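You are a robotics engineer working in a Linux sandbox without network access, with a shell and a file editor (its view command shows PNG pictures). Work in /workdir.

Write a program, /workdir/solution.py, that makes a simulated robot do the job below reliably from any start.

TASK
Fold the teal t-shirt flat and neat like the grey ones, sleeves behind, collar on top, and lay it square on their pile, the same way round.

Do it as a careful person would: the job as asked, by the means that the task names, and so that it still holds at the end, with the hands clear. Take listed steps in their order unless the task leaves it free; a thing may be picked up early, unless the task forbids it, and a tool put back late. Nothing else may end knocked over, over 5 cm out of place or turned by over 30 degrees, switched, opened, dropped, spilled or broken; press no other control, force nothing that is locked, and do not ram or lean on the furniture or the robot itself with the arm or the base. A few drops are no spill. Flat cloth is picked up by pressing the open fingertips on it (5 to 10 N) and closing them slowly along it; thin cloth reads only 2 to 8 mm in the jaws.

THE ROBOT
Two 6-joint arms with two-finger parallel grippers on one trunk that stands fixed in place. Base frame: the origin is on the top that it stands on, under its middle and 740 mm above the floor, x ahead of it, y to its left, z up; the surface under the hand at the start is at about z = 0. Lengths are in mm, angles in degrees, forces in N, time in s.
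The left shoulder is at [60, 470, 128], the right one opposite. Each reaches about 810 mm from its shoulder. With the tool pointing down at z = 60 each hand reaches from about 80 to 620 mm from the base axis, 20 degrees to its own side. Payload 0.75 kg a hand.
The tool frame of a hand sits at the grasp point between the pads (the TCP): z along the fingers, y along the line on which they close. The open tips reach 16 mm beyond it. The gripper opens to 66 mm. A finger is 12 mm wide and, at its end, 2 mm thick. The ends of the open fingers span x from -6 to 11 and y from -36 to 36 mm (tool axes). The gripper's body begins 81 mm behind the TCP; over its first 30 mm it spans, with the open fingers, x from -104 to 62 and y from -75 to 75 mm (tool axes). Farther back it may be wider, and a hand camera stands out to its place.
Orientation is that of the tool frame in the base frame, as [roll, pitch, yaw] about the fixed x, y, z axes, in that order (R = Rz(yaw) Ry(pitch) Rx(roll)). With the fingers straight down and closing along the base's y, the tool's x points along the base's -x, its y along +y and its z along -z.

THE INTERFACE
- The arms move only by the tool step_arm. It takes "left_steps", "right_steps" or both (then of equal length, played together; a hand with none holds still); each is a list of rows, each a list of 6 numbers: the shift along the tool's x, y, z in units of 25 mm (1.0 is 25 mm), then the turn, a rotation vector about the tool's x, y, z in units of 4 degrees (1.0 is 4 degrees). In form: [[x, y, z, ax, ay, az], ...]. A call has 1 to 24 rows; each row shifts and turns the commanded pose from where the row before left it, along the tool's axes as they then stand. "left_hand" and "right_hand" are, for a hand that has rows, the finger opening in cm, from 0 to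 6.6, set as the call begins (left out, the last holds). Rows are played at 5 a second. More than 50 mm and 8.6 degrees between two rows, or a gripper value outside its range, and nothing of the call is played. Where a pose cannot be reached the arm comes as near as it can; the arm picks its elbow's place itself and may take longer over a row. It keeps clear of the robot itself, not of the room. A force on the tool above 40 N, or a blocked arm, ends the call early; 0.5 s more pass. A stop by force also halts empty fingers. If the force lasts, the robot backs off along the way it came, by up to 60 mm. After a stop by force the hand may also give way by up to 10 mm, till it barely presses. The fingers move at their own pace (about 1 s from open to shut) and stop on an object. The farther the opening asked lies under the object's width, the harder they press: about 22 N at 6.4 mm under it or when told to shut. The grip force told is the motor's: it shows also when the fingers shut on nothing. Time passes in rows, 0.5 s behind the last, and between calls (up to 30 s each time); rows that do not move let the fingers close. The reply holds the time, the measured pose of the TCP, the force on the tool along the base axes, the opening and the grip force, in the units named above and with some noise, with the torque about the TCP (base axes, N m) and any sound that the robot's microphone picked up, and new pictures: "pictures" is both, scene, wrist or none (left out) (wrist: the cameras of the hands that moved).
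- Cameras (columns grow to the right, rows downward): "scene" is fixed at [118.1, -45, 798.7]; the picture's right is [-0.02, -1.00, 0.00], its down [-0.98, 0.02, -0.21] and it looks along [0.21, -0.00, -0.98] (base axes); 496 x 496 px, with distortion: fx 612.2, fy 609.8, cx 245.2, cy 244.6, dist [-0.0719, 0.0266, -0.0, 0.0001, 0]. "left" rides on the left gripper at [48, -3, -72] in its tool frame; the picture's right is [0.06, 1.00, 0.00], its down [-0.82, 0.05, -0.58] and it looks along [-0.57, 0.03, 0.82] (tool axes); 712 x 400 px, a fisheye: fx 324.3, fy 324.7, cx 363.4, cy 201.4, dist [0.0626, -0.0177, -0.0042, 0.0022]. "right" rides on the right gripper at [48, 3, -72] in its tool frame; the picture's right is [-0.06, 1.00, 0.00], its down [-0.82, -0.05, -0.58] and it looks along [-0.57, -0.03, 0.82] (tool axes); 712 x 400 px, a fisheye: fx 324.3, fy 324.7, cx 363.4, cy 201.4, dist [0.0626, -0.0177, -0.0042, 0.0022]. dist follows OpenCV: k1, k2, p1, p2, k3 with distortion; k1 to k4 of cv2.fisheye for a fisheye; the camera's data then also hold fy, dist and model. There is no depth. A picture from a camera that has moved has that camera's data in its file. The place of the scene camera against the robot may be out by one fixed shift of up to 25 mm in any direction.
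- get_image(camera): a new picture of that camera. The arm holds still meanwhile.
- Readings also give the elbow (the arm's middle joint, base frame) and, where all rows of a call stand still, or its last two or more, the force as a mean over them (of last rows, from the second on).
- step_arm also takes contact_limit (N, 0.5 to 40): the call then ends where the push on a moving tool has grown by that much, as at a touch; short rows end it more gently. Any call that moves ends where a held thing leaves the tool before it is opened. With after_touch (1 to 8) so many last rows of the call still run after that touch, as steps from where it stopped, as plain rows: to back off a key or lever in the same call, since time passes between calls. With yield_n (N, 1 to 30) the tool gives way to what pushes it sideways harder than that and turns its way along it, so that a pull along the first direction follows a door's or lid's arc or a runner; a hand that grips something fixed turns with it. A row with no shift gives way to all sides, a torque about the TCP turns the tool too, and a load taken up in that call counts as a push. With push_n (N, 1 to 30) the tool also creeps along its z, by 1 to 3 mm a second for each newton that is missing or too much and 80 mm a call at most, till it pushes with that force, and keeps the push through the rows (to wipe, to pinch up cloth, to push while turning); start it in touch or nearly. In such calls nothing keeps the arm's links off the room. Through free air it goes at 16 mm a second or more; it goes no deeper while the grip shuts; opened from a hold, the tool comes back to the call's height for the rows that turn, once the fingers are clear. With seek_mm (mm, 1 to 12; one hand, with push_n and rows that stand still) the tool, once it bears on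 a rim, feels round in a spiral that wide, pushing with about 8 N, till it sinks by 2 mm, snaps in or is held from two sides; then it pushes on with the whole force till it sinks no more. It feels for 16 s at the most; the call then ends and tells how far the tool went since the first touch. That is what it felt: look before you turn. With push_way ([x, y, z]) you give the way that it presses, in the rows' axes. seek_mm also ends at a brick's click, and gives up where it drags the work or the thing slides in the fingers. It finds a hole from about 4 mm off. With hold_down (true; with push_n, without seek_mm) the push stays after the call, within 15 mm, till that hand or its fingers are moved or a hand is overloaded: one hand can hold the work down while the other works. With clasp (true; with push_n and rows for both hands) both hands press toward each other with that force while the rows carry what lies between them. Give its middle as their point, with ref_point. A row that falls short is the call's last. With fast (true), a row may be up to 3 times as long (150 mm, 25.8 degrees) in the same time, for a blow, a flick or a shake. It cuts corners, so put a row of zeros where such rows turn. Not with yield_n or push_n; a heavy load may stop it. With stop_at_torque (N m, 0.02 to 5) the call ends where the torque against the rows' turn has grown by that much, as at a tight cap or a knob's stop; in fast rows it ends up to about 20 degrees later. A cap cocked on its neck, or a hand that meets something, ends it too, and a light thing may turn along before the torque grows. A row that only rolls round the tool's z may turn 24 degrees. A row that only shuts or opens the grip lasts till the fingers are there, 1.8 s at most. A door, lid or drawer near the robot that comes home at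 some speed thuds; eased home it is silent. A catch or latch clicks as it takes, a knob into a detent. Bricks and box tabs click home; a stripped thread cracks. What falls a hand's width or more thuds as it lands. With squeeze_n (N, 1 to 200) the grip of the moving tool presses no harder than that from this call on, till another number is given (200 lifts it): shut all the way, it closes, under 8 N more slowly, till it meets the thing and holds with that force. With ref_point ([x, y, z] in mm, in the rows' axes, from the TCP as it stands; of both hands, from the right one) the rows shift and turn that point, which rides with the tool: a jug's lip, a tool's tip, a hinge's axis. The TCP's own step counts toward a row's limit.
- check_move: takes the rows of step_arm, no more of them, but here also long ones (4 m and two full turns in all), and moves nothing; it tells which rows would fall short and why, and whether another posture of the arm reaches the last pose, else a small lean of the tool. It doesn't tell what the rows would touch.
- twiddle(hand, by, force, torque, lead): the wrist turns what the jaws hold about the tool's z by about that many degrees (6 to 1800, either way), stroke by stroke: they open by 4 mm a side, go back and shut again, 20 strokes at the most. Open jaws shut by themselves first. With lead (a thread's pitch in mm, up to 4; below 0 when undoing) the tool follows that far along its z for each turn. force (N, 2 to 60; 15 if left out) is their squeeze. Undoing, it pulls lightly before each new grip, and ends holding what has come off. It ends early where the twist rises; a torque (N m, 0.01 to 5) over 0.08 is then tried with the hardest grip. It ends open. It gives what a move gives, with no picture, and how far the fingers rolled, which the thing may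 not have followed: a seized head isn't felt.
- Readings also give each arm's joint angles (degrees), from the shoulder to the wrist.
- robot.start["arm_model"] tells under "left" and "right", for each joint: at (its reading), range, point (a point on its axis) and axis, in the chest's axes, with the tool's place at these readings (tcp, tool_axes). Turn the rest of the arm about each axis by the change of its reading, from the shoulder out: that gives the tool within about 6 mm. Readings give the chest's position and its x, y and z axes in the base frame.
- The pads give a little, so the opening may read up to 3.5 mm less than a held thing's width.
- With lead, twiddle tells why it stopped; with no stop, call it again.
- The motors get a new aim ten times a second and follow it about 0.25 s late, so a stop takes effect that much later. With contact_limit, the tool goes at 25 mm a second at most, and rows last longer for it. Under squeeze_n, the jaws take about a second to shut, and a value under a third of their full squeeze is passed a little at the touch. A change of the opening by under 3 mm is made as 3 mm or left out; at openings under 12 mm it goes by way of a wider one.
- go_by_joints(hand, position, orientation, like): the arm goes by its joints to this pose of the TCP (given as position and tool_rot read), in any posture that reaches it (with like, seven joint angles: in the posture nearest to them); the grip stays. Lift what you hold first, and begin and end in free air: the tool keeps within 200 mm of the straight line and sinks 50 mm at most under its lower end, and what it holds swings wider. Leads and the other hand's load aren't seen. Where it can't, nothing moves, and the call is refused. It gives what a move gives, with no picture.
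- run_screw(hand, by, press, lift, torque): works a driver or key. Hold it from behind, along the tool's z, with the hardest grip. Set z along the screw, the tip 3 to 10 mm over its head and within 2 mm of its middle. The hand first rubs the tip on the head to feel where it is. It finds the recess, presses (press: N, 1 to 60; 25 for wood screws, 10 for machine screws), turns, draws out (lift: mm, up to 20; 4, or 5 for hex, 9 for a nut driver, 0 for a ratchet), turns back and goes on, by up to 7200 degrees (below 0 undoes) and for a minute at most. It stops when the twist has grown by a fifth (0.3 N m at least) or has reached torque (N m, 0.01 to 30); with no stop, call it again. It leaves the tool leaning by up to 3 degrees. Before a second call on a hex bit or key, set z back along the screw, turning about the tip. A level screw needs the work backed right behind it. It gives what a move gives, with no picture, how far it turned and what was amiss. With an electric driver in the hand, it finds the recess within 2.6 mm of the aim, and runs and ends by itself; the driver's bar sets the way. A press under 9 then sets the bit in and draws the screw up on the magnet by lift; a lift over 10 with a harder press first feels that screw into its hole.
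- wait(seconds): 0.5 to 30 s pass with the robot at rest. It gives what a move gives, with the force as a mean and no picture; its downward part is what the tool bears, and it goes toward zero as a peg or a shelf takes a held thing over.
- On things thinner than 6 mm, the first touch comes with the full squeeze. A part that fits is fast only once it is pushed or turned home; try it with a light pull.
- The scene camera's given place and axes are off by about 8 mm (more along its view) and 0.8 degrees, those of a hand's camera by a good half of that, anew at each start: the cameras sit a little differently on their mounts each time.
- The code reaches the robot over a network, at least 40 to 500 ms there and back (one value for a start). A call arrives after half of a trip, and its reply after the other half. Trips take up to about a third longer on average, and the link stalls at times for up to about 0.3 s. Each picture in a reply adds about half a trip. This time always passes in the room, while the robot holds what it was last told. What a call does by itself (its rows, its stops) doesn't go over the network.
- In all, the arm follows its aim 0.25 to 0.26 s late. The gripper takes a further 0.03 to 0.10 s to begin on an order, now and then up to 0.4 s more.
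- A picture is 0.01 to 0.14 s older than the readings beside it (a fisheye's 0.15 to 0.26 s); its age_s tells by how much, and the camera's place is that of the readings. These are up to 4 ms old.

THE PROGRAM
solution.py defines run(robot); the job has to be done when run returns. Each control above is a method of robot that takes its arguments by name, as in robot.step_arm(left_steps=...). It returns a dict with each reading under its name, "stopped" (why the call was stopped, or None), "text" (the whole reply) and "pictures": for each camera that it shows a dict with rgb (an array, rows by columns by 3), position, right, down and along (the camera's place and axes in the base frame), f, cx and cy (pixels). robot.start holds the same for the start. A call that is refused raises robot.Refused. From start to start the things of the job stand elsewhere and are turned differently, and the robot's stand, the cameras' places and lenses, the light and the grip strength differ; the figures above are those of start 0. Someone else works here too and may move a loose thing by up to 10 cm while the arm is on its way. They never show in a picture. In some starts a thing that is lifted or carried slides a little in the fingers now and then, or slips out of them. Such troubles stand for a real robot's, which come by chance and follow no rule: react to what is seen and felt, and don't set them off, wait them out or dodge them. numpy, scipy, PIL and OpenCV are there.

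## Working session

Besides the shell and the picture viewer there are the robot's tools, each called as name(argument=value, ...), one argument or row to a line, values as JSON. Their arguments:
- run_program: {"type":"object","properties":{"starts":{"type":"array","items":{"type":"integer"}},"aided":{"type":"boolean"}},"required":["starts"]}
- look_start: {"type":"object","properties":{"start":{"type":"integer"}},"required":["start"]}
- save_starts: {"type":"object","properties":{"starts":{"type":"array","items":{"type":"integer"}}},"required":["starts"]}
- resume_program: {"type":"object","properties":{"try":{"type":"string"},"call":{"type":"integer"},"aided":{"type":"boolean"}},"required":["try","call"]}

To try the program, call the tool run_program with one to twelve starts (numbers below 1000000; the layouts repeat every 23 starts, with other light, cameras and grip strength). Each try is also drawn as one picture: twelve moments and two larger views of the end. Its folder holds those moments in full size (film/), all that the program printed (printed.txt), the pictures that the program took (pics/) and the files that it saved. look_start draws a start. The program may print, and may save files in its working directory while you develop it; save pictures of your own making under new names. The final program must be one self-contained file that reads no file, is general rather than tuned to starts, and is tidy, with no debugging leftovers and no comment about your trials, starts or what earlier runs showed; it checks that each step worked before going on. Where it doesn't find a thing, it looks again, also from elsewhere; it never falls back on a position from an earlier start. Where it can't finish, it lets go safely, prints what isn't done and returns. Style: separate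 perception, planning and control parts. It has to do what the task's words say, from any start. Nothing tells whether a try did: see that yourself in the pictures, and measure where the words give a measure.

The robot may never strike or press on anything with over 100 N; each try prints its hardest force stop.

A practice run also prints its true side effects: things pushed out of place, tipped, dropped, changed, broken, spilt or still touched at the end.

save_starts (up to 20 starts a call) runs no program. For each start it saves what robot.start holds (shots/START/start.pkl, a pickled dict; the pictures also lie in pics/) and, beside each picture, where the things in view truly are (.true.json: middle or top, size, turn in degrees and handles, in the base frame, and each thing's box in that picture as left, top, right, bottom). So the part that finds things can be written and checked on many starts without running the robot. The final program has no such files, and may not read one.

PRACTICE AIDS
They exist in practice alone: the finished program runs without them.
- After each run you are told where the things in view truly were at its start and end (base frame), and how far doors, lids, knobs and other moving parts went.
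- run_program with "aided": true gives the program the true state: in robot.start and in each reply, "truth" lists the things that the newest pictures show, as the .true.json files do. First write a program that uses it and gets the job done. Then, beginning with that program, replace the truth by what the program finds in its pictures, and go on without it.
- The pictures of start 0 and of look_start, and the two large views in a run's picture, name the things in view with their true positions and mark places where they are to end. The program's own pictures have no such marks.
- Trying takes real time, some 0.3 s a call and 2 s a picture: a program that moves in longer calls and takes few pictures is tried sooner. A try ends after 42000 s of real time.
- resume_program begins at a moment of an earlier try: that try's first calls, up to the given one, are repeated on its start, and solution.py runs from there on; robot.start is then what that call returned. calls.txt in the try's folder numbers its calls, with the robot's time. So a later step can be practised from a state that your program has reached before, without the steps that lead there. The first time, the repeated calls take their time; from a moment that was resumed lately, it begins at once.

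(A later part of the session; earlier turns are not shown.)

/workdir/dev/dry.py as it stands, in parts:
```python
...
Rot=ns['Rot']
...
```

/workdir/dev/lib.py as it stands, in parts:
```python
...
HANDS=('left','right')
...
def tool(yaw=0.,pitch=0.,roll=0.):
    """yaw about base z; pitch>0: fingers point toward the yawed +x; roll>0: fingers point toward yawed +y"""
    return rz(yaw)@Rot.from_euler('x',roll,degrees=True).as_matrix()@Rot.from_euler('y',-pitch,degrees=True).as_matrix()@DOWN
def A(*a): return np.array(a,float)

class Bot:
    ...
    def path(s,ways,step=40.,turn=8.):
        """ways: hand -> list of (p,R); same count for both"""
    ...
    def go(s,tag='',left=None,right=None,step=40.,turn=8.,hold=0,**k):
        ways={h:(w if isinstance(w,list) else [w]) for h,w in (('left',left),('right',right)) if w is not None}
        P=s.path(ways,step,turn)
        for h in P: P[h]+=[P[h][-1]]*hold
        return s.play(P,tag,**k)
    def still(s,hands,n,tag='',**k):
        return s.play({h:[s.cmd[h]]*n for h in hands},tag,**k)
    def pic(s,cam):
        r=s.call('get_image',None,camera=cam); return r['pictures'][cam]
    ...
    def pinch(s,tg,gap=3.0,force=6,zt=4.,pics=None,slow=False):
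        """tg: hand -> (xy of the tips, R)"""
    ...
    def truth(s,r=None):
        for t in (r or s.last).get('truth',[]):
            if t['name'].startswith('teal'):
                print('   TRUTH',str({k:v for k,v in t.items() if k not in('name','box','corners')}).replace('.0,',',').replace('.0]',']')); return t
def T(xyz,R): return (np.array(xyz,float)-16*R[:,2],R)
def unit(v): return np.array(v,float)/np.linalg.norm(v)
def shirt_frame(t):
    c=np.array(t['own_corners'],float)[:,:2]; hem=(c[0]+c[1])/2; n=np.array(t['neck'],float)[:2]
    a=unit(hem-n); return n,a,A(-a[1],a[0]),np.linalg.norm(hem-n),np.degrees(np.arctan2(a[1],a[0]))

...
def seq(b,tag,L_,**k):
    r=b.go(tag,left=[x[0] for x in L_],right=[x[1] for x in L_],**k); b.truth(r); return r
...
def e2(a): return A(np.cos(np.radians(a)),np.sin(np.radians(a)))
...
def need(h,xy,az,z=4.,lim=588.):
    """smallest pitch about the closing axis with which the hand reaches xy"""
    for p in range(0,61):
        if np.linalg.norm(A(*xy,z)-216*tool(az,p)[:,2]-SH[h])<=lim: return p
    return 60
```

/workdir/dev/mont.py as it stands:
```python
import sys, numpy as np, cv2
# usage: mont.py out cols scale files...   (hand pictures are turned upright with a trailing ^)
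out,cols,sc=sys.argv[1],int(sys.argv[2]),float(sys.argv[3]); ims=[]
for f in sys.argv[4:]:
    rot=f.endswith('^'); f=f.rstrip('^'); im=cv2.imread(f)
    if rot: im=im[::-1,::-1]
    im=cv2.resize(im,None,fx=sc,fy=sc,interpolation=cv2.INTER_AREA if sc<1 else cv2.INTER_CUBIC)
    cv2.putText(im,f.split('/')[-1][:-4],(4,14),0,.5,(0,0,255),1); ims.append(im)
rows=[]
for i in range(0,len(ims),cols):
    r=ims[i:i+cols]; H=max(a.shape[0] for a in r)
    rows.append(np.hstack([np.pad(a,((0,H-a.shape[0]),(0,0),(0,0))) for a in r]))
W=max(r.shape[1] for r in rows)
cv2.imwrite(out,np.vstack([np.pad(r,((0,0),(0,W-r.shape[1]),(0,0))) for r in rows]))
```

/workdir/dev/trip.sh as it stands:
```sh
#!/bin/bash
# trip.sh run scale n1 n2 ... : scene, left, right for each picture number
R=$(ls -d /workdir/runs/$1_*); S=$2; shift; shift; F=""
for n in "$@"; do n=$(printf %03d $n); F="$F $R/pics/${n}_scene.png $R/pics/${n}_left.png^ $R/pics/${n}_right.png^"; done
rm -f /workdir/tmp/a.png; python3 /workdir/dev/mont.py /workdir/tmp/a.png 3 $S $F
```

View /workdir/tmp/a.png

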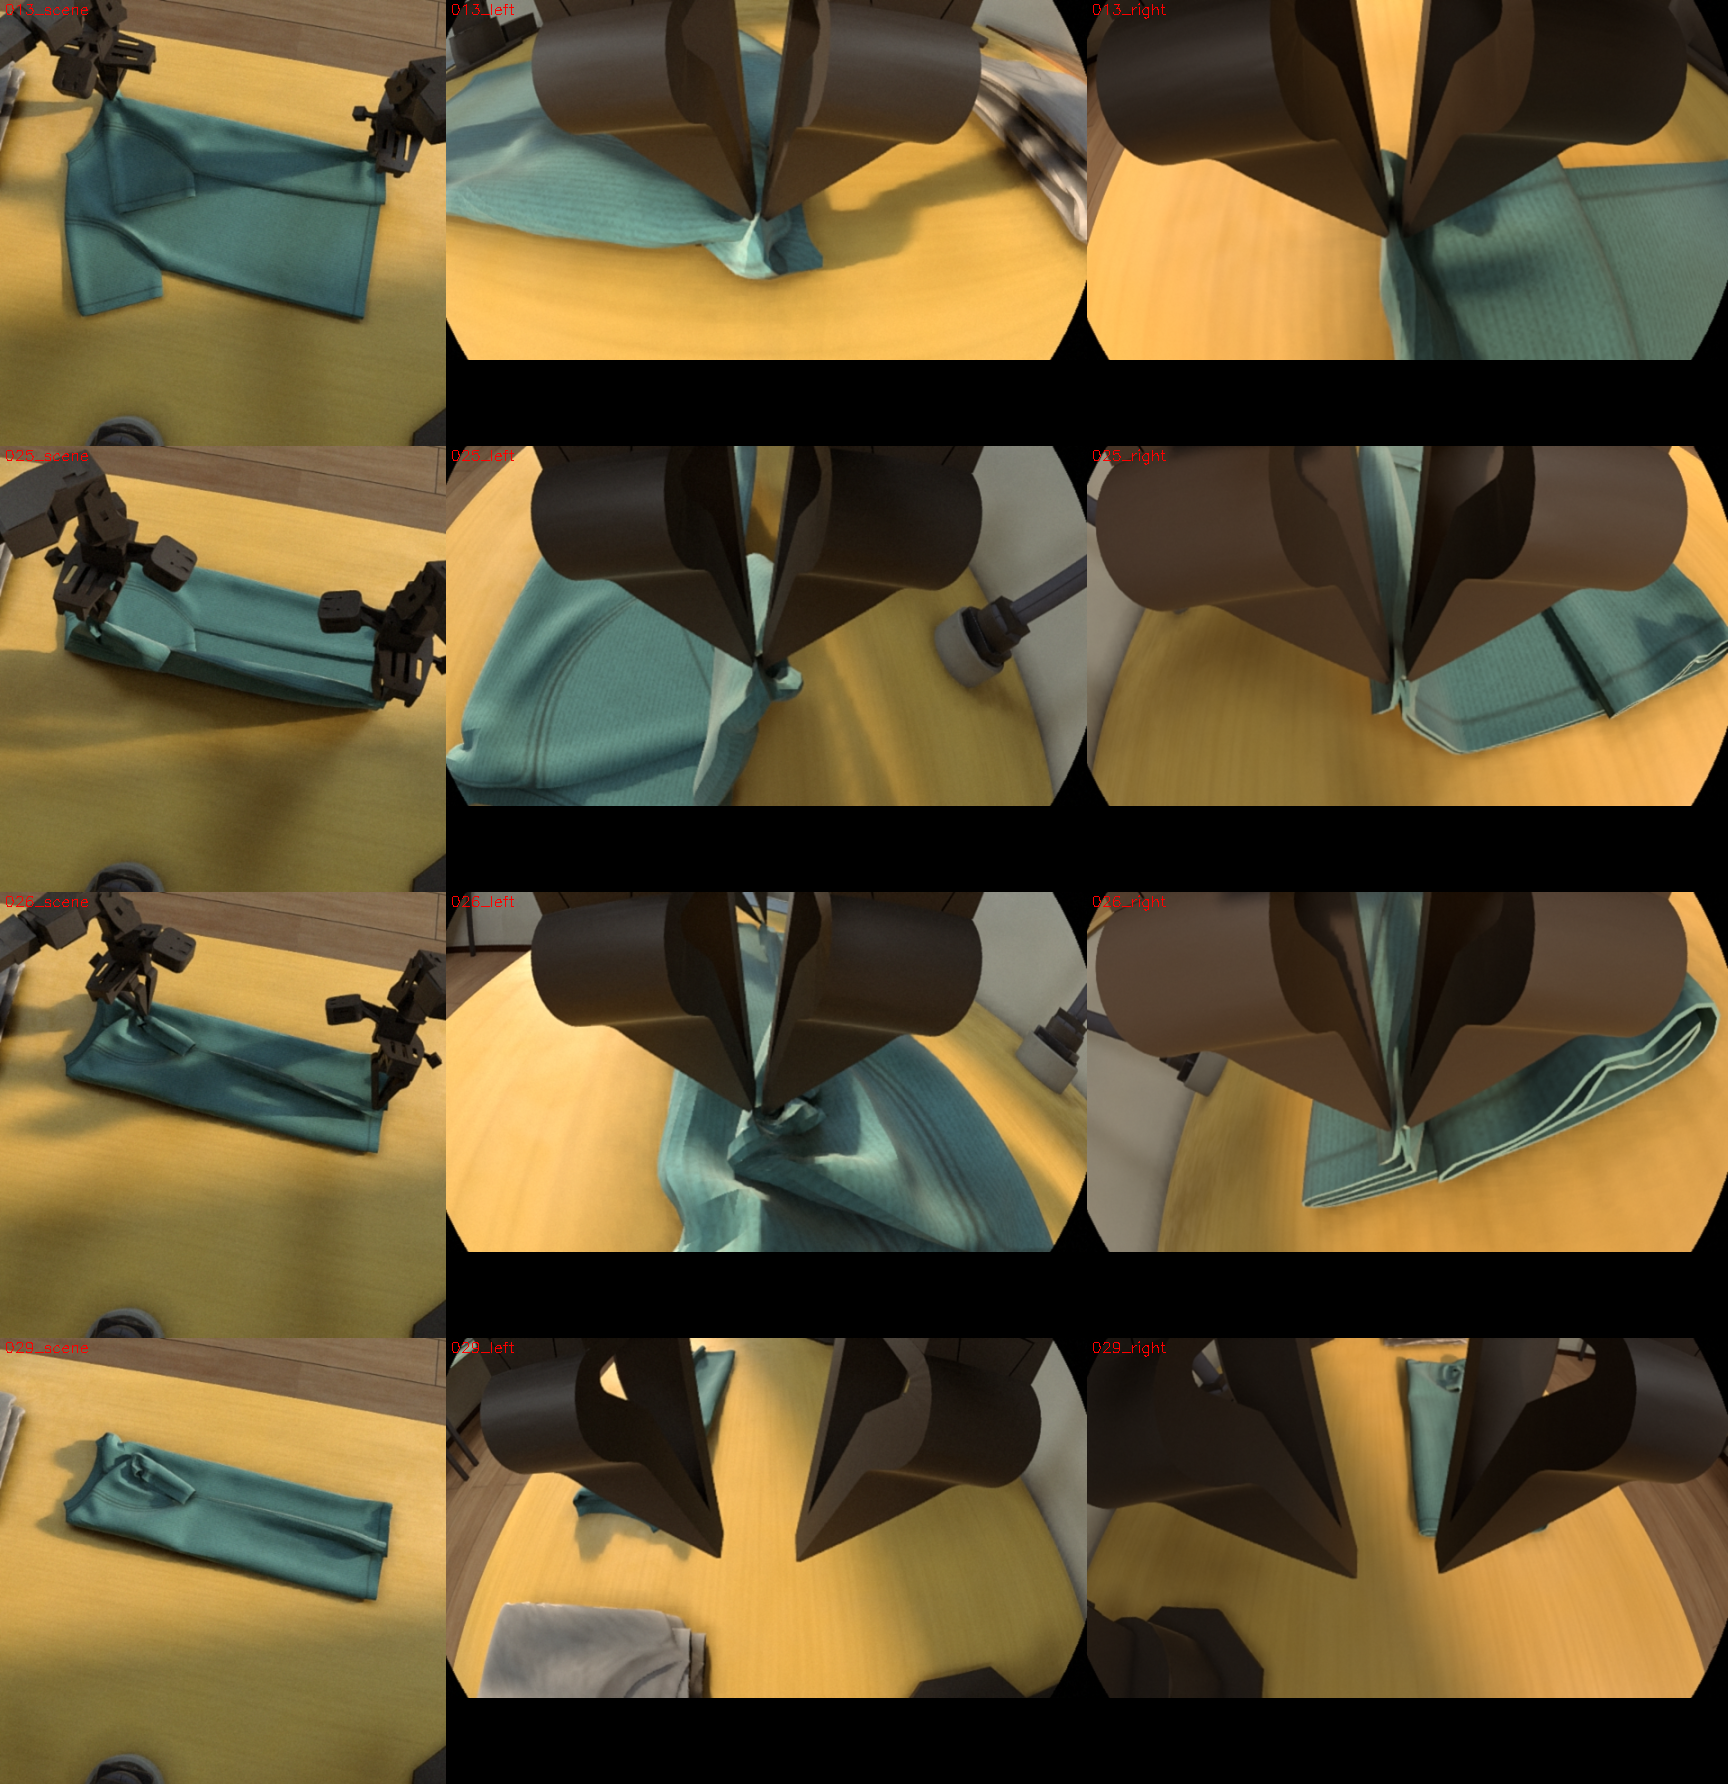

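```bash
cd /workdir; cat > dev/e10.py <<'E'
def g1(b,t):
    n,a,l,L,yaw=shirt_frame(t)
    ps=n+a*32+l*110; ph=n+a*(L-20)+l*94
    D=np.linalg.norm(ph-ps)-2; ang0=np.degrees(np.arctan2(*(ph-ps)[::-1]))
    pl=need('left',ph,yaw-10); pr=-10; print('pitch',pl,pr)
    def P(c,ang,z,pl,pr,twl=0,twr=0,lean=0):
        d=e2(ang)*D/2
        return T([*(c+d),z],tool(ang+twl,pl,lean)),T([*(c-d),z],tool(ang+twr,pr,lean))
    b.go('pre',left=T([*(ph-A(60,-30)),130],tool(yaw-10,pl)),right=T([*(ps+A(40,-80)),130],tool(yaw+10,pr)))
    b.pinch({'left':(ph,tool(yaw-10,pl)),'right':(ps,tool(yaw+10,pr))},gap=2.6)
    c=(ps+ph)/2; y=-15
    seq(b,'lift',[P(c-l*15,ang0,40,pl,pr,-10,10),P(A(330,c[1]-50),ang0+20,200,10,0,-10,0),P(A(290,0),60,350,0,0,-25,0),P(A(250,y),90,410,-10,10,-30,0)],step=40,pictures='both')
    seq(b,'near',[P(A(90,y),90,400,-10,10,-30,0)],step=25,hold=2)
    seq(b,'lay1',[P(A(90,y),90,370,-10,10,-30,0),P(A(290,y),90,180,0,0,0,0,20)],step=25)
    seq(b,'lay2',[P(A(455,y),90,32,0,0,0,0,25),P(A(492,y),89,12,0,0,0,0,25)],step=25,pictures='both')
    b.still(HANDS,2,'open',left_hand=2.6,right_hand=2.6)
    return seq(b,'up',[P(A(500,y),90,60,0,0,0,0,20),(T([260,400,200],tool(0)),T([260,-400,200],tool(0)))],pictures='scene')
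def fold2(b,t):
    c=np.array(t['own_corners'],float)[:,:2]
    hc,tip=c[0],c[3]
    ang=np.degrees(np.arctan2(*(hc-tip)[::-1]))+np.degrees(np.arctan2(92,386)); a=e2(ang); m=e2(ang+90); o=hc-483*a-182*m
    print('frame',o,ang)
    W=lambda u,v:o+u*a+v*m
    fold=lambda u:104-(u-30)*16/433
    grips={'right':(112,243),'left':(462,166)}
    R0=lambda k:tool(ang-90,k)
    b.pinch({h:(W(*grips[h]),R0(35)) for h in HANDS},gap=2.6)
    ways={h:[] for h in HANDS}
    for ph in np.linspace(0,np.pi,13)[1:]:
        for h in HANDS:
            u,v=grips[h]; u+=8 if h=='right' else -8; r_=v-fold(u); tk=14*ph/np.pi
            ways[h].append(T([*W(u,fold(u)+r_*np.cos(ph)+tk),4+(18 if h=='right' else 12)*ph/np.pi+.8*r_*np.sin(ph)],R0(35-70*ph/np.pi)))
    b.go('fold2a',**{h:w[:6] for h,w in ways.items()},step=20,pictures='both')
    r=b.go('fold2b',**{h:w[6:] for h,w in ways.items()},step=20,pictures='both'); b.truth(r)
    b.still(HANDS,2,'open',left_hand=2.6,right_hand=2.6)
    up={h:(b.cmd[h][0]-50*b.cmd[h][1][:,2],None) for h in HANDS}
    r=b.go('up',left=[up['left'],T([260,400,200],tool(-90))],right=[up['right'],T([260,-400,200],tool(90))],pictures='both'); b.truth(r)
def run(robot):
    b=Bot(robot)
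    r=g1(b,b.truth(robot.start))
    if 'truth' in r: fold2(b,b.truth(r))
    else: fold2(b,{'name':'teal','own_corners':[[215,215,0],[0,0,0],[0,0,0],[123,-171,0]]})
E
cat dev/lib.py dev/e10.py > solution.py; python3 dev/dry.py
```

```text
   TRUTH {'centre': [319, -33, 2], 'top_z': 8, 'own_corners': [[577, -217, 2], [580, 147, 3], [194, 242, 3], [190, -306, 3]], 'lies_open': 1, 'neck': [95, -31, 2]}
pitch 21 -10
DRY n=8  l [ 45  24  59 -13  71  37]..[52 34 63 -2 92 51] tilt 21 clear 198 r [46  9 65  1 87 45]..[73 29 84  9 91 63] tilt 10 clear 207
DRY n=3  l [ 43  40  38 -12  70  35]..[ 45  53  53 -12  71  37] tilt 22 clear 120 r [75 35 44  9 89 65]..[79 49 60  9 91 70] tilt 10 clear 131
DRY n=3  l [ 43  54  39 -12  67  35]..[ 43  56  40 -12  69  36] tilt 21 clear 84 r [79 49 46  9 85 69]..[79 50 49  9 89 69] tilt 10 clear 93
DRY n=1  l [ 43  56  41 -12  66  36]..[ 43  56  41 -12  66  36] tilt 21 clear 77 r [79 50 49  9 84 68]..[79 50 49  9 84 68] tilt 10 clear 86
DRY n=4  l [ 43  56  41 -12  66  36]..[ 43  56  41 -12  66  36] tilt 21 clear 77 r [79 50 49  9 84 68]..[79 50 49  9 84 68] tilt 10 clear 86
DRY n=3  l [ 43  56  41 -12  66  36]..[ 43  56  41 -12  66  36] tilt 21 clear 77 r [79 50 49  9 84 68]..[79 50 49  9 84 68] tilt 10 clear 86
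DRY n=18  l [ 40  -1  35 -12  68  34]..[ 48  55  51  12 118 114] tilt 16 clear 95 r [ 46  -5  52   0  84 -39]..[ 81  47  73  10 118  70] tilt 14 clear 105
DRY n=9  l [ 52 -12  54   8 117 117]..[ 79  -4  64  11 118 143] tilt 12 clear 479 r [ 50 -18  58   2 118 -36]..[ 81  -8  69   7 118  -8] tilt 11 clear 490
DRY n=14  l [ 42 -14  69   7 100 132]..[ 79   9  88  13 115 142] tilt 20 clear 252 r [ 38 -21  74   2 100 -51]..[ 81   6  94  13 115  -8] tilt 20 clear 252
DRY n=11  l [ 27  12  39  11  97 117]..[ 40  56  85  13 105 130] tilt 23 clear 78 r [ 25   9  45  11  96 -64]..[ 36  53  89  12 104 -53] tilt 25 clear 75
DRY n=2  l [ 27  56  39  11 105 117]..[ 27  56  39  11 105 117] tilt 23 clear 78 r [ 25  53  45  11 104 -64]..[ 25  53  45  11 104 -64] tilt 25 clear 75
DRY n=14  l [ 19 -28  38  -1  86  19]..[ 28  54 118  11 106 119] tilt 0 clear 106 r [ 19 -28  41   0  84 -64]..[ 25  51 117  10 107  19] tilt 0 clear 104
frame [ 397. -268.] 90.0
DRY n=8  l [ 28 -30 123 -45  53  28]..[ 81  -2 134  -2  83 109] tilt 35 clear 104 r [ 30 -31 123 -40  61  31]..[ 95   4 133  -2  84 118] tilt 35 clear 105
DRY n=3  l [ 81   0 133 -50  48 112]..[ 81   4 134 -46  51 117] tilt 35 clear 66 r [ 95   6 125 -43  57 120]..[ 95   9 127 -41  60 124] tilt 35 clear 67
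DRY n=1  l [ 80   6 135 -52  46 120]..[ 80   6 135 -52  46 120] tilt 35 clear 53 r [ 95  11 127 -44  55 126]..[ 95  11 127 -44  55 126] tilt 35 clear 53
DRY n=4  l [ 80   6 135 -52  46 120]..[ 80   6 135 -52  46 120] tilt 35 clear 53 r [ 95  11 127 -44  55 126]..[ 95  11 127 -44  55 126] tilt 35 clear 53
DRY n=3  l [ 80   6 135 -52  46 120]..[ 80   6 135 -52  46 120] tilt 35 clear 53 r [ 95  11 127 -44  55 126]..[ 95  11 127 -44  55 126] tilt 35 clear 53
DRY n=12  l [ 50   0 107 -46  46  50]..[ 79   7 133   0  66 113] tilt 0 clear 67 r [ 55  -1  95 -40  56  55]..[ 94   8 126   0  77 120] tilt 0 clear 74
DRY n=12  l [33 10 72  2 68 31]..[ 48  41 104  19  97  47] tilt 35 clear 42 r [34 11 40  2 80 36]..[ 52  57  91  20 112  51] tilt 35 clear 48
DRY n=2  l [33 41 72 19 97 31]..[33 41 72 19 97 31] tilt 35 clear 42 r [ 34  57  40  20 112  36]..[ 34  57  40  20 112  36] tilt 35 clear 48
DRY n=15  l [ 20 -29  60  -1  89 -70]..[ 32  43 118  18 107  32] tilt 0 clear 62 r [ 20 -29  39  -1  89 -70]..[ 33  55 118  20 116  35] tilt 0 clear 76
```

run_program(
  starts=[13],
  aided=true,
)

```text
start 13: the program ran to its end; ended at 50 s after 21 calls; force stops 0; side effects: none; picture: runs/015_start13/film.png
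truly, at the start (base frame, mm): teal t-shirt middle [319.0, -33.0, 2.0], its own corners (two of the hem, then the upper outer ends) [[577.0, -217.0, 2.0], [580.0, 147.0, 3.0], [194.0, 242.0, 3.0], [190.0, -306.0, 3.0]], the middle of its top edge [95.0, -31.0, 2.0], 100% lying open; folded grey t-shirt middle [430.0, 408.0, 31.0], turned 91.0 degrees; folded grey t-shirt middle [422.0, 403.0, 10.0], turned 89.0 degrees
truly, at the end (base frame, mm): teal t-shirt middle [394.0, -29.0, 8.0], its own corners (two of the hem, then the upper outer ends) [[374.0, 221.0, 21.0], [420.0, 223.0, 8.0], [317.0, -161.0, 7.0], [399.0, -150.0, 49.0]], the middle of its top edge [384.0, -246.0, 2.0], 49% lying open; folded grey t-shirt middle [430.0, 408.0, 31.0], turned 91.0 degrees; folded grey t-shirt middle [422.0, 403.0, 10.0], turned 89.0 degrees
 F=[ 2. -0.  1.] gap=26.0 gf=0.1
    r tip=[ 264. -399.  204.] e=[4. 1. 4.] F=[2. 1. 2.] gap=25.8 gf=0.1
   TRUTH {'centre': [365, -30, 4], 'top_z': 27, 'own_corners': [[237, 236, 2], [429, 223, 8], [323, -164, 10], [132, -143, 3]], 'lies_open': 0.76, 'neck': [391, -250, 2]}
   TRUTH {'centre': [365, -30, 4], 'top_z': 27, 'own_corners': [[237, 236, 2], [429, 223, 8], [323, -164, 10], [132, -143, 3]], 'lies_open': 0.76, 'neck': [391, -250, 2]}
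frame [ 401.35612335 -253.28525904] 87.92075687448141
[13] over t=32.7 rt=179 stop=None
    l tip=[252. 223.  58.] e=[-0.  9.  4.] F=[1. 0. 2.] gap=26.0 gf=0.1
    r tip=[ 168. -136.   55.] e=[ 5. -3.  1.] F=[ 0. -3. -0.] gap=25.8 gf=0.0
[14] low t=33.9 rt=181 stop=None
    l tip=[253. 221.  20.] e=[1. 6. 4.] F=[1. 0. 2.] gap=26.0 gf=0.1
    r tip=[ 167. -134.   21.] e=[ 4. -1.  5.] F=[1. 1. 1.] gap=25.8 gf=0.1
[15] settle t=34.8 rt=186 stop=None
    l tip=[253. 218.   7.] e=[ 1.  3. -2.] F=[-0.  4.  7.] gap=25.8 gf=0.1
    r tip=[ 165. -132.   12.] e=[2. 0. 3.] F=[ 1. -1.  8.] gap=25.5 gf=0.1
[16] press t=36.2 rt=193 stop=None
    l tip=[254. 217.   7.] e=[ 1.  2. -2.] F=[-0.  3.  8.] gap=25.8 gf=0.0
    r tip=[ 165. -132.   12.] e=[2. 0. 3.] F=[-1. -1.  8.] gap=25.5 gf=0.0
[17] close t=38.4 rt=213 stop=None
    l tip=[253. 215.   7.] e=[ 1.  0. -2.] F=[1. 1. 5.] gap=1.7 gf=26.9
    r tip=[ 164. -130.   12.] e=[2. 2. 3.] F=[1. 1. 9.] gap=2.5 gf=26.8
[18] fold2a t=41.5 rt=236 stop=None
    l tip=[315. 204.  73.] e=[-7.  0.  1.] F=[-3.  1. -0.] gap=1.7 gf=26.8
    r tip=[ 290. -134.  124.] e=[-8. -5. -3.] F=[-3. -3. -1.] gap=2.2 gf=27.4
[19] fold2b t=44.7 rt=260 stop=None
    l tip=[386. 201.  17.] e=[-7. -0.  1.] F=[-4.  2.  1.] gap=1.7 gf=27.2
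    r tip=[ 425. -138.   21.] e=[-8. -3. -1.] F=[-4. -2.  1.] gap=2.0 gf=27.3
   TRUTH {'centre': [394, -29, 8], 'top_z': 54, 'own_corners': [[371, 214, 33], [420, 223, 8], [317, -161, 7], [408, -142, 53]], 'lies_open': 0.49, 'neck': [384, -246, 2]}
[20] open t=46.6 rt=273 stop=None
    l tip=[386. 201.  17.] e=[-7. -1.  1.] F=[-0. -1.  0.] gap=25.8 gf=0.0
    r tip=[ 425. -138.   20.] e=[-8. -4. -2.] F=[2. 2. 1.] gap=26.0 gf=0.0
[21] up t=50.2 rt=284 stop=None
    l tip=[255. 398. 204.] e=[-4. -2.  4.] F=[ 2. -1.  1.] gap=25.8 gf=0.0
    r tip=[ 256. -402.  198.] e=[-4. -2. -2.] F=[2. 1. 1.] gap=26.0 gf=0.0
   TRUTH {'centre': [394, -29, 8], 'top_z': 50, 'own_corners': [[374, 221, 21], [420, 223, 8], [317, -161, 7], [399, -150, 49]], 'lies_open': 0.49, 'neck': [384, -246, 2]}
```

```bash
cd /workdir; cat > dev/v.sh <<'E'
#!/bin/bash
# v.sh RUN count scale : montage of the last <count> picture sets that have all three cameras; ortho of the last scene
R=$(ls -d /workdir/runs/$1_*); N=""
for n in $(ls $R/pics | grep scene.png | cut -c1-3); do [ -f $R/pics/${n}_left.png ] && [ -f $R/pics/${n}_right.png ] && N="$N $((10#$n))"; done
N=$(echo $N | tr ' ' '\n' | tail -$2); echo sets $N; /workdir/dev/trip.sh $1 $3 $N
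echo scenes $(ls $R/pics | grep scene.png | cut -c1-3)
E
chmod +x dev/v.sh; dev/v.sh 015 4 0.9; S=$(ls runs/015_*/pics | grep scene.png | cut -c1-9); python3 dev/ortho.py 100 560 -320 280 5 1.0 $(for s in $S; do echo 015:$s; done | sed -n '4p;$p')
```

```text
sets 13 22 23 25
scenes 000 009 013 015 022 023 025
```

View /workdir/tmp/a.png

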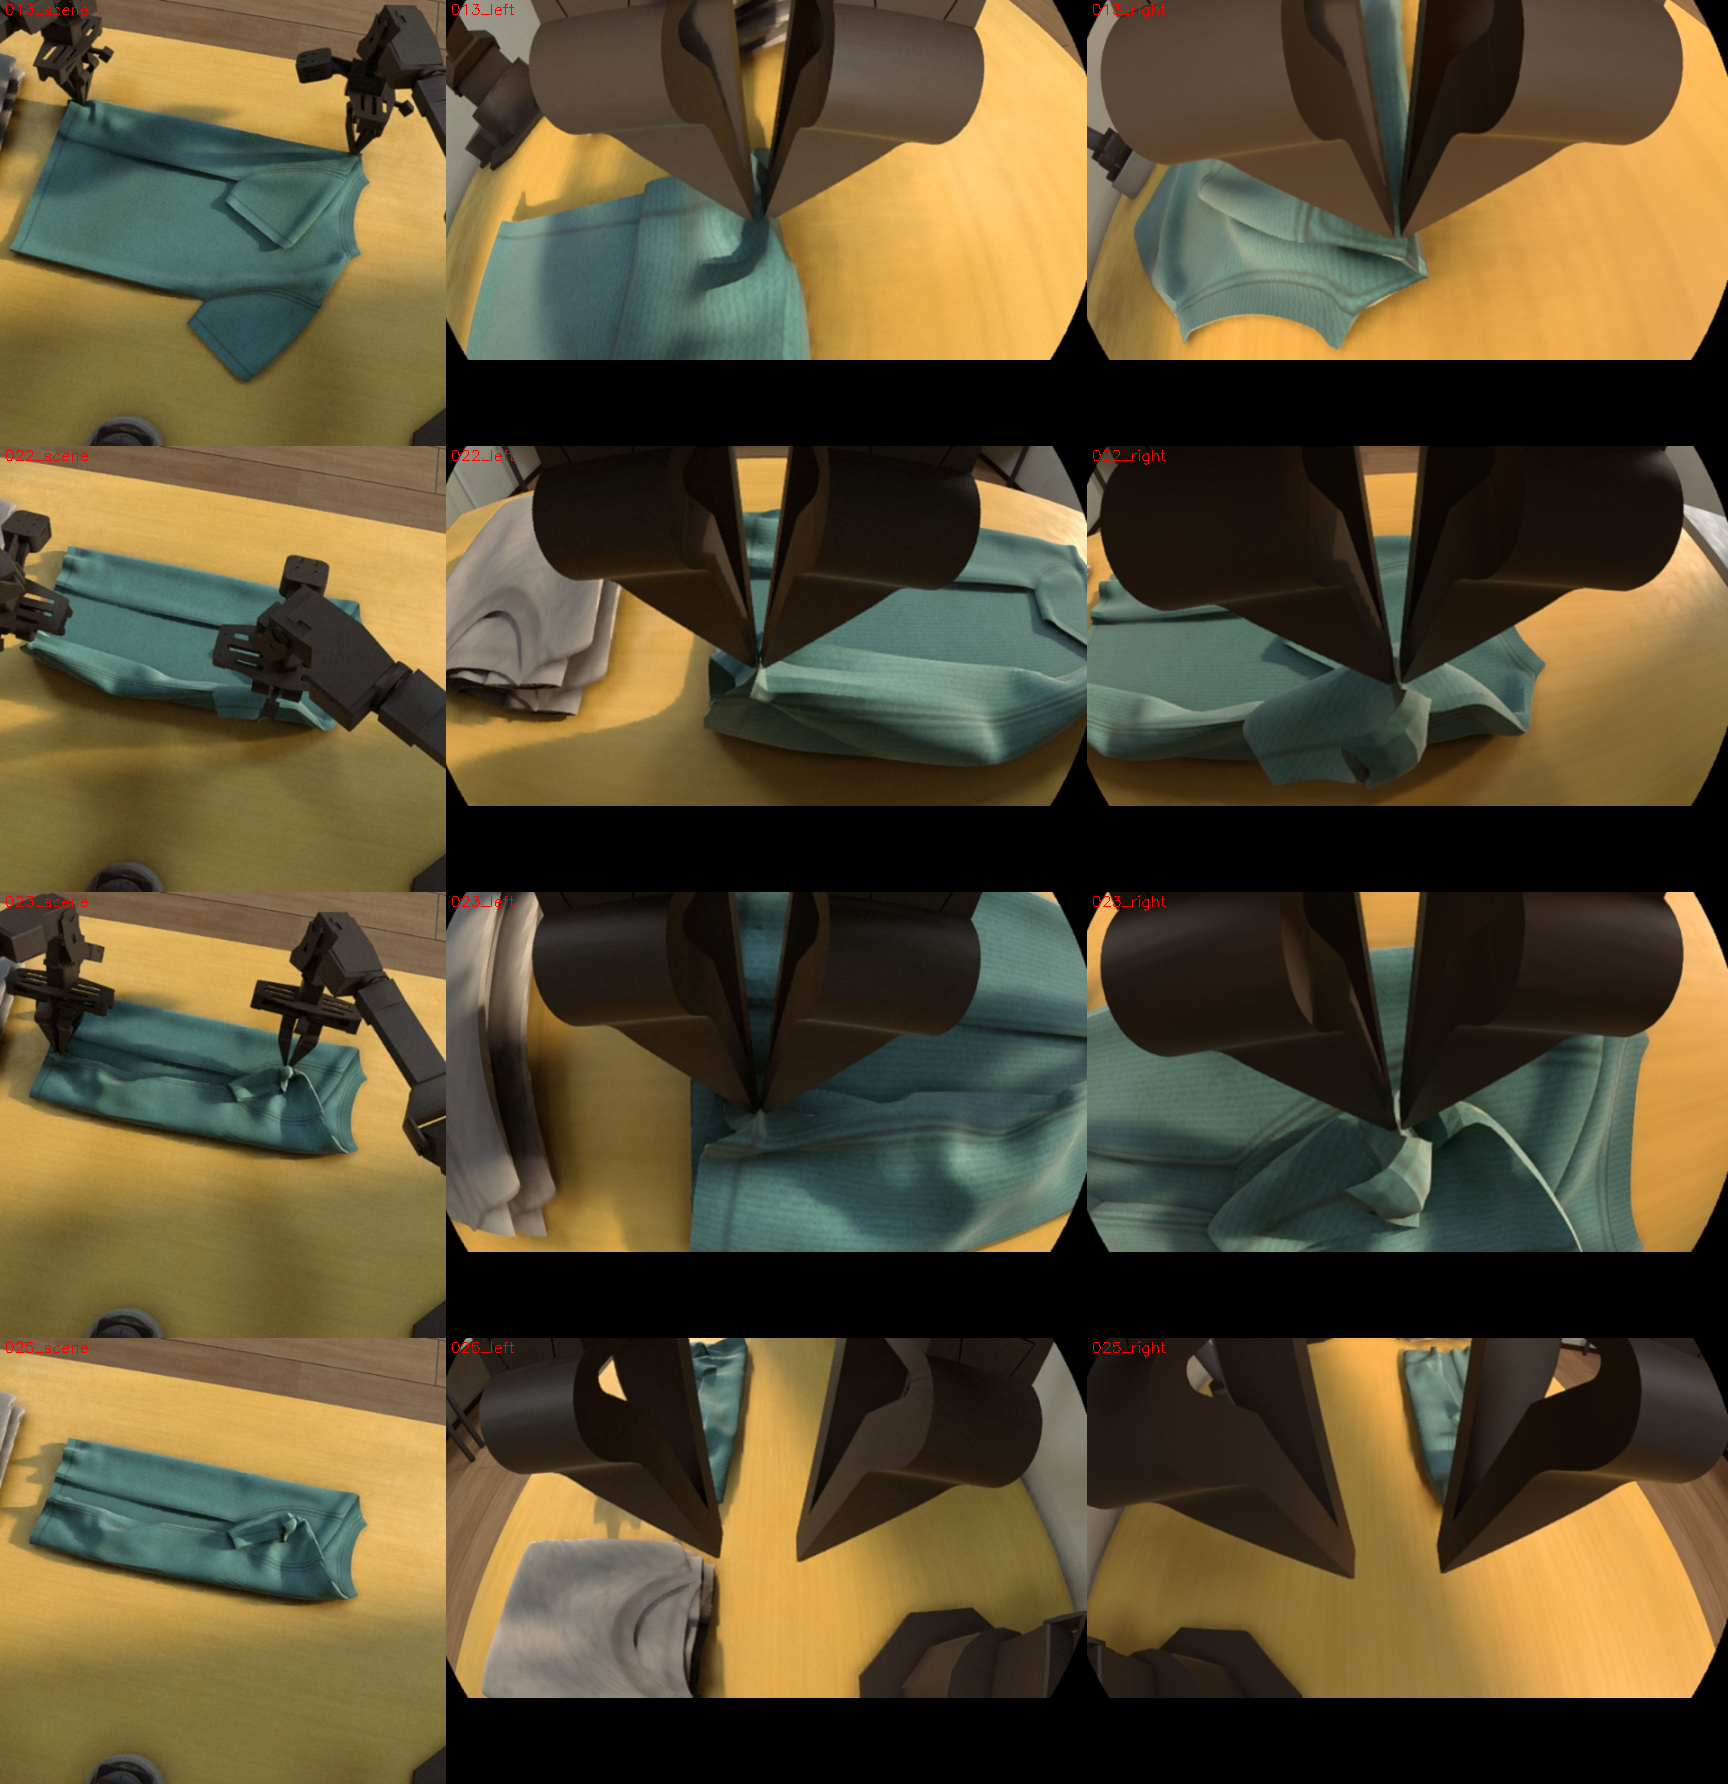

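View /workdir/tmp/o.png

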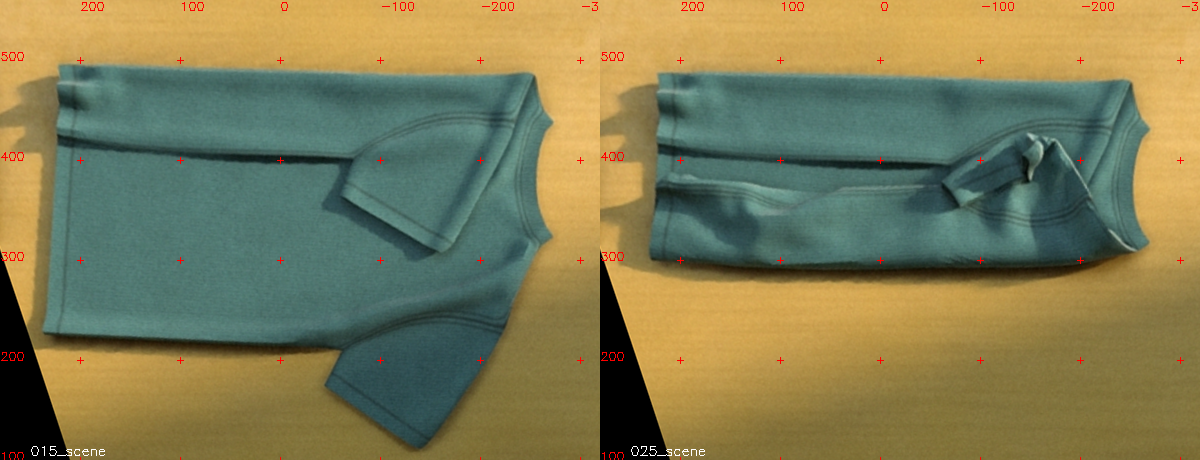

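```bash
cd /workdir; grep -A2 -E "close|lay2" runs/015_start13/printed.txt | head -20; cat > dev/e11.py <<'E'
def run(robot):
    b=Bot(robot)
    hc=A(237,236); tip=A(132,-143)
    a=e2(88.5); m=e2(178.5); ang=88.5
    # grips: (centre, direction to the outside)
    cd=unit(0.875*a-0.48*m); sd=unit(0.48*a+0.875*m)
    G={'left':(hc-22*a-5*m,m),'right':(tip+28*cd-5*sd,sd)}
    az={h:np.degrees(np.arctan2(*G[h][1][::-1])) for h in HANDS}
    def R(h,lean,tw=0):
        base=tool(az[h]+90+tw) if h=='left' else tool(az[h]-90+tw)
        return Rot.from_rotvec(a*np.radians(lean)).as_matrix()@base
    b.pinch({h:(G[h][0],R(h,0)) for h in HANDS},gap=3.4,pics='both')
    b.pic('left'); b.pic('right'); b.pic('scene')
    line=A(391,-250)+104*m-14*m*0+12*m   # fold line after the drag of the pinch
    fold={'right':line-3*m,'left':line-22*m}
    ways={h:[] for h in HANDS}
    for ph in np.linspace(0,np.pi,13)[1:]:
        for h in HANDS:
            g=G[h][0]; r_=(g-fold[h])@m; k=ph/np.pi
            ways[h].append(T([*(g+m*(r_*(np.cos(ph)-1)+14*k)),4+(18 if h=='right' else 12)*k+.8*r_*np.sin(ph)],R(h,40*k,(-50*k if h=='right' else 0)*-1)))
    b.go('fold2a',**{h:w[:6] for h,w in ways.items()},step=20,pictures='both')
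    r=b.go('fold2b',**{h:w[6:] for h,w in ways.items()},step=20,pictures='both'); b.truth(r)
    b.still(HANDS,2,'open',left_hand=2.6,right_hand=2.6)
    up={h:(b.cmd[h][0]-50*b.cmd[h][1][:,2],None) for h in HANDS}
    r=b.go('up',left=[up['left'],T([260,400,200],tool(-90))],right=[up['right'],T([260,-400,200],tool(90))],pictures='both'); b.truth(r)
E
cat dev/lib.py dev/e11.py > solution.py; python3 dev/dry.py 015 12; python3 - <<'E'
import sys; sys.path.insert(0,'/workdir/dev')
from lib import *
a=np.r_[e2(88.5),0]
print((Rot.from_rotvec(a*np.radians(40)).as_matrix()@tool(0))[:,2])
E
```

```text
[6] close t=12.7 rt=76 stop=None
    l tip=[564.  55.   6.] e=[ 4. -4. -3.] F=[ 0. -2.  8.] gap=3.1 gf=27.4
    r tip=[127.  79.   6.] e=[-1.  1. -3.] F=[ 0. -5.  9.] gap=6.4 gf=3.8
--
[10] lay2 t=25.5 rt=162 stop=None
    l tip=[492. 203.  11.] e=[-4.  3. -1.] F=[-7.  3.  1.] gap=3.1 gf=27.0
    r tip=[ 487. -229.   12.] e=[-1.  1.  0.] F=[-7. -3. -1.] gap=1.7 gf=26.0
--
[17] close t=38.4 rt=213 stop=None
    l tip=[253. 215.   7.] e=[ 1.  0. -2.] F=[1. 1. 5.] gap=1.7 gf=26.9
    r tip=[ 164. -130.   12.] e=[2. 2. 3.] F=[1. 1. 9.] gap=2.5 gf=26.8
cmd from /workdir/runs/015_start13/cmds.pkl
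[-0.64256734  0.01682622 -0.76604444]Traceback (most recent call last):
  File "/workdir/dev/dry.py", line 33, in <module>
    ns['run'](Fake())
    ~~~~~~~~~^^^^^^^^
  File "<string>", line 189, in run
  File "<string>", line 188, in R
  File "scipy/spatial/transform/_rotation.pyx", line 1280, in scipy.spatial.transform._rotation.Rotation.from_rotvec
ValueError: Expected `rot_vec` to have shape (3,) or (N, 3), got (2,)
```

```bash
cd /workdir; sed -i 's/Rot.from_rotvec(a\*np.radians(lean))/Rot.from_rotvec(A(*a,0)*np.radians(lean))/' dev/e11.py; cat dev/lib.py dev/e11.py > solution.py; python3 dev/dry.py 015 12
```

```text
cmd from /workdir/runs/015_start13/cmds.pkl
DRY n=12  l [ 23 -27 121   0  58 -37]..[ 55   0 125   0  86  16] tilt 0 clear 151 r [ 26 -28 112   0  61  16]..[ 75   8 125   0  87  25] tilt 0 clear 151
DRY n=3  l [ 55   1 123   0  51 -37]..[ 55   4 125   0  56 -37] tilt 0 clear 113 r [ 75   9 113   0  54  16]..[ 75  12 115   0  58  16] tilt 0 clear 113
DRY n=1  l [ 55   5 126   0  49 -37]..[ 55   5 126   0  49 -37] tilt 0 clear 106 r [ 75  12 115   0  52  16]..[ 75  12 115   0  52  16] tilt 0 clear 106
DRY n=4  l [ 55   5 126   0  49 -37]..[ 55   5 126   0  49 -37] tilt 0 clear 106 r [ 75  12 115   0  52  16]..[ 75  12 115   0  52  16] tilt 0 clear 106
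DRY n=3  l [ 55   5 126   0  49 -37]..[ 55   5 126   0  49 -37] tilt 0 clear 106 r [ 75  12 115   0  52  16]..[ 75  12 115   0  52  16] tilt 0 clear 106
DRY n=12  l [ 39   5 100   2  52 -56]..[ 54  15 124  12  81 -39] tilt 20 clear 112 r [ 50   9  83   2  56 -36]..[ 74  19 114  16  90  11] tilt 20 clear 119
DRY n=12  l [ 31  18  74  13  83 -63]..[ 38  41  97  19 101 -57] tilt 40 clear 49 r [ 35  22  39  16  93 -70]..[ 48  59  79  25 114 -40] tilt 40 clear 44
DRY n=2  l [ 31  41  74  19 101 -63]..[ 31  41  74  19 101 -63] tilt 40 clear 49 r [ 35  59  39  25 114 -70]..[ 35  59  39  25 114 -70] tilt 40 clear 44
DRY n=12  l [ 19 -28  60   0  89 -71]..[ 30  44 118  19 111 -61] tilt 0 clear 68 r [ 19 -28  36   0  89 -75]..[ 34  57 118  25 115 -70] tilt 0 clear 69
```

resume_program(
  try="015_start13",
  call=12,
  aided=true,
)

```text
start 13: the program ran to its end; ended at 54 s after 12 calls; force stops 0; side effects: none; picture: runs/016_start13/film.png
truly, at the start (base frame, mm): teal t-shirt middle [319.0, -33.0, 2.0], its own corners (two of the hem, then the upper outer ends) [[577.0, -217.0, 2.0], [580.0, 147.0, 3.0], [194.0, 242.0, 3.0], [190.0, -306.0, 3.0]], the middle of its top edge [95.0, -31.0, 2.0], 100% lying open; folded grey t-shirt middle [430.0, 408.0, 31.0], turned 91.0 degrees; folded grey t-shirt middle [422.0, 403.0, 10.0], turned 89.0 degrees
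truly, at the end (base frame, mm): teal t-shirt middle [380.0, -24.0, 7.0], its own corners (two of the hem, then the upper outer ends) [[363.0, 232.0, 18.0], [406.0, 229.0, 8.0], [307.0, -156.0, 5.0], [400.0, -162.0, 28.0]], the middle of its top edge [376.0, -241.0, 2.0], 51% lying open; folded grey t-shirt middle [430.0, 408.0, 31.0], turned 91.0 degrees; folded grey t-shirt middle [422.0, 403.0, 10.0], turned 89.0 degrees
[1] over t=33.3 rt=2 stop=None
    l tip=[237. 219.  52.] e=[-4.  5. -2.] F=[-2.  2.  0.] gap=33.9 gf=0.1
    r tip=[ 153. -126.   51.] e=[ 2. -4. -3.] F=[-0. -4. -0.] gap=33.9 gf=0.1
[2] low t=34.5 rt=3 stop=None
    l tip=[241. 214.  18.] e=[-1. -0.  2.] F=[ 0. -2.  2.] gap=33.9 gf=0.1
    r tip=[ 153. -123.   17.] e=[ 3. -1.  1.] F=[0. 0. 1.] gap=33.9 gf=0.0
[3] settle t=35.3 rt=5 stop=None
    l tip=[240. 215.   9.] e=[-1.  1. -0.] F=[ 1. -1.  1.] gap=33.9 gf=0.1
    r tip=[ 153. -123.    9.] e=[ 2. -1.  0.] F=[0. 1. 1.] gap=33.9 gf=0.0
[4] press t=36.6 rt=17 stop=None
    l tip=[242. 213.   2.] e=[ 0. -1. -7.] F=[-2.  1. 14.] gap=33.6 gf=0.0
    r tip=[ 153. -121.    5.] e=[ 2.  0. -4.] F=[-0. -1. 11.] gap=33.9 gf=0.0
[5] close t=42.7 rt=71 stop=None
    l tip=[247. 213.   2.] e=[ 5. -0. -7.] F=[ 2.  1. 16.] gap=2.2 gf=27.0
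    r tip=[ 153. -119.    5.] e=[ 2.  2. -4.] F=[ 1. -0. 12.] gap=4.2 gf=6.1
[9] fold2a t=46.0 rt=106 stop=None
    l tip=[295. 215.  64.] e=[-8.  3. -0.] F=[-3.  1.  0.] gap=2.0 gf=27.0
    r tip=[ 271. -133.  116.] e=[-3. -8. -1.] F=[-2. -4. -1.] gap=3.6 gf=5.2
[10] fold2b t=49.0 rt=145 stop=None
    l tip=[355. 213.  16.] e=[-8.  2.  0.] F=[-3.  2.  1.] gap=2.0 gf=27.6
    r tip=[ 394. -136.   22.] e=[-4. -9. -1.] F=[-7. -4. -0.] gap=3.6 gf=4.6
   TRUTH {'centre': [380, -24, 8], 'top_z': 44, 'own_corners': [[352, 235, 19], [406, 229, 8], [307, -156, 5], [391, -160, 24]], 'lies_open': 0.51, 'neck': [376, -241, 2]}
[11] open t=51.3 rt=163 stop=None
    l tip=[355. 213.  16.] e=[-8.  2.  0.] F=[ 0. -1.  0.] gap=25.8 gf=0.0
    r tip=[ 394. -136.   22.] e=[-4. -8. -0.] F=[-2. -1.  0.] gap=25.5 gf=0.1
[12] up t=54.3 rt=176 stop=None
    l tip=[255. 398. 201.] e=[-5. -2.  1.] F=[ 1. -1.  0.] gap=25.8 gf=0.0
    r tip=[ 258. -403.  199.] e=[-2. -3. -2.] F=[2. 1. 1.] gap=25.5 gf=0.1
   TRUTH {'centre': [380, -24, 7], 'top_z': 43, 'own_corners': [[363, 232, 18], [406, 229, 8], [307, -156, 5], [400, -162, 28]], 'lies_open': 0.51, 'neck': [376, -241, 2]}
```

```bash
cd /workdir; dev/v.sh 016 5 0.9; ls runs/016_*/pics | grep png; S=$(ls runs/016_*/pics | grep scene.png | cut -c1-9); python3 dev/ortho.py 200 560 -320 280 5 0.7 $(for s in $S; do echo 016:$s; done | sed -n '$p')
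```

```text
sets 21 27 28 30
scenes 017 021 026 027 028 030
017_scene.png
021_left.png
021_right.png
021_scene.png
024_left.png
025_right.png
026_scene.png
027_left.png
027_right.png
027_scene.png
028_left.png
028_right.png
028_scene.png
030_left.png
030_right.png
030_scene.png
```

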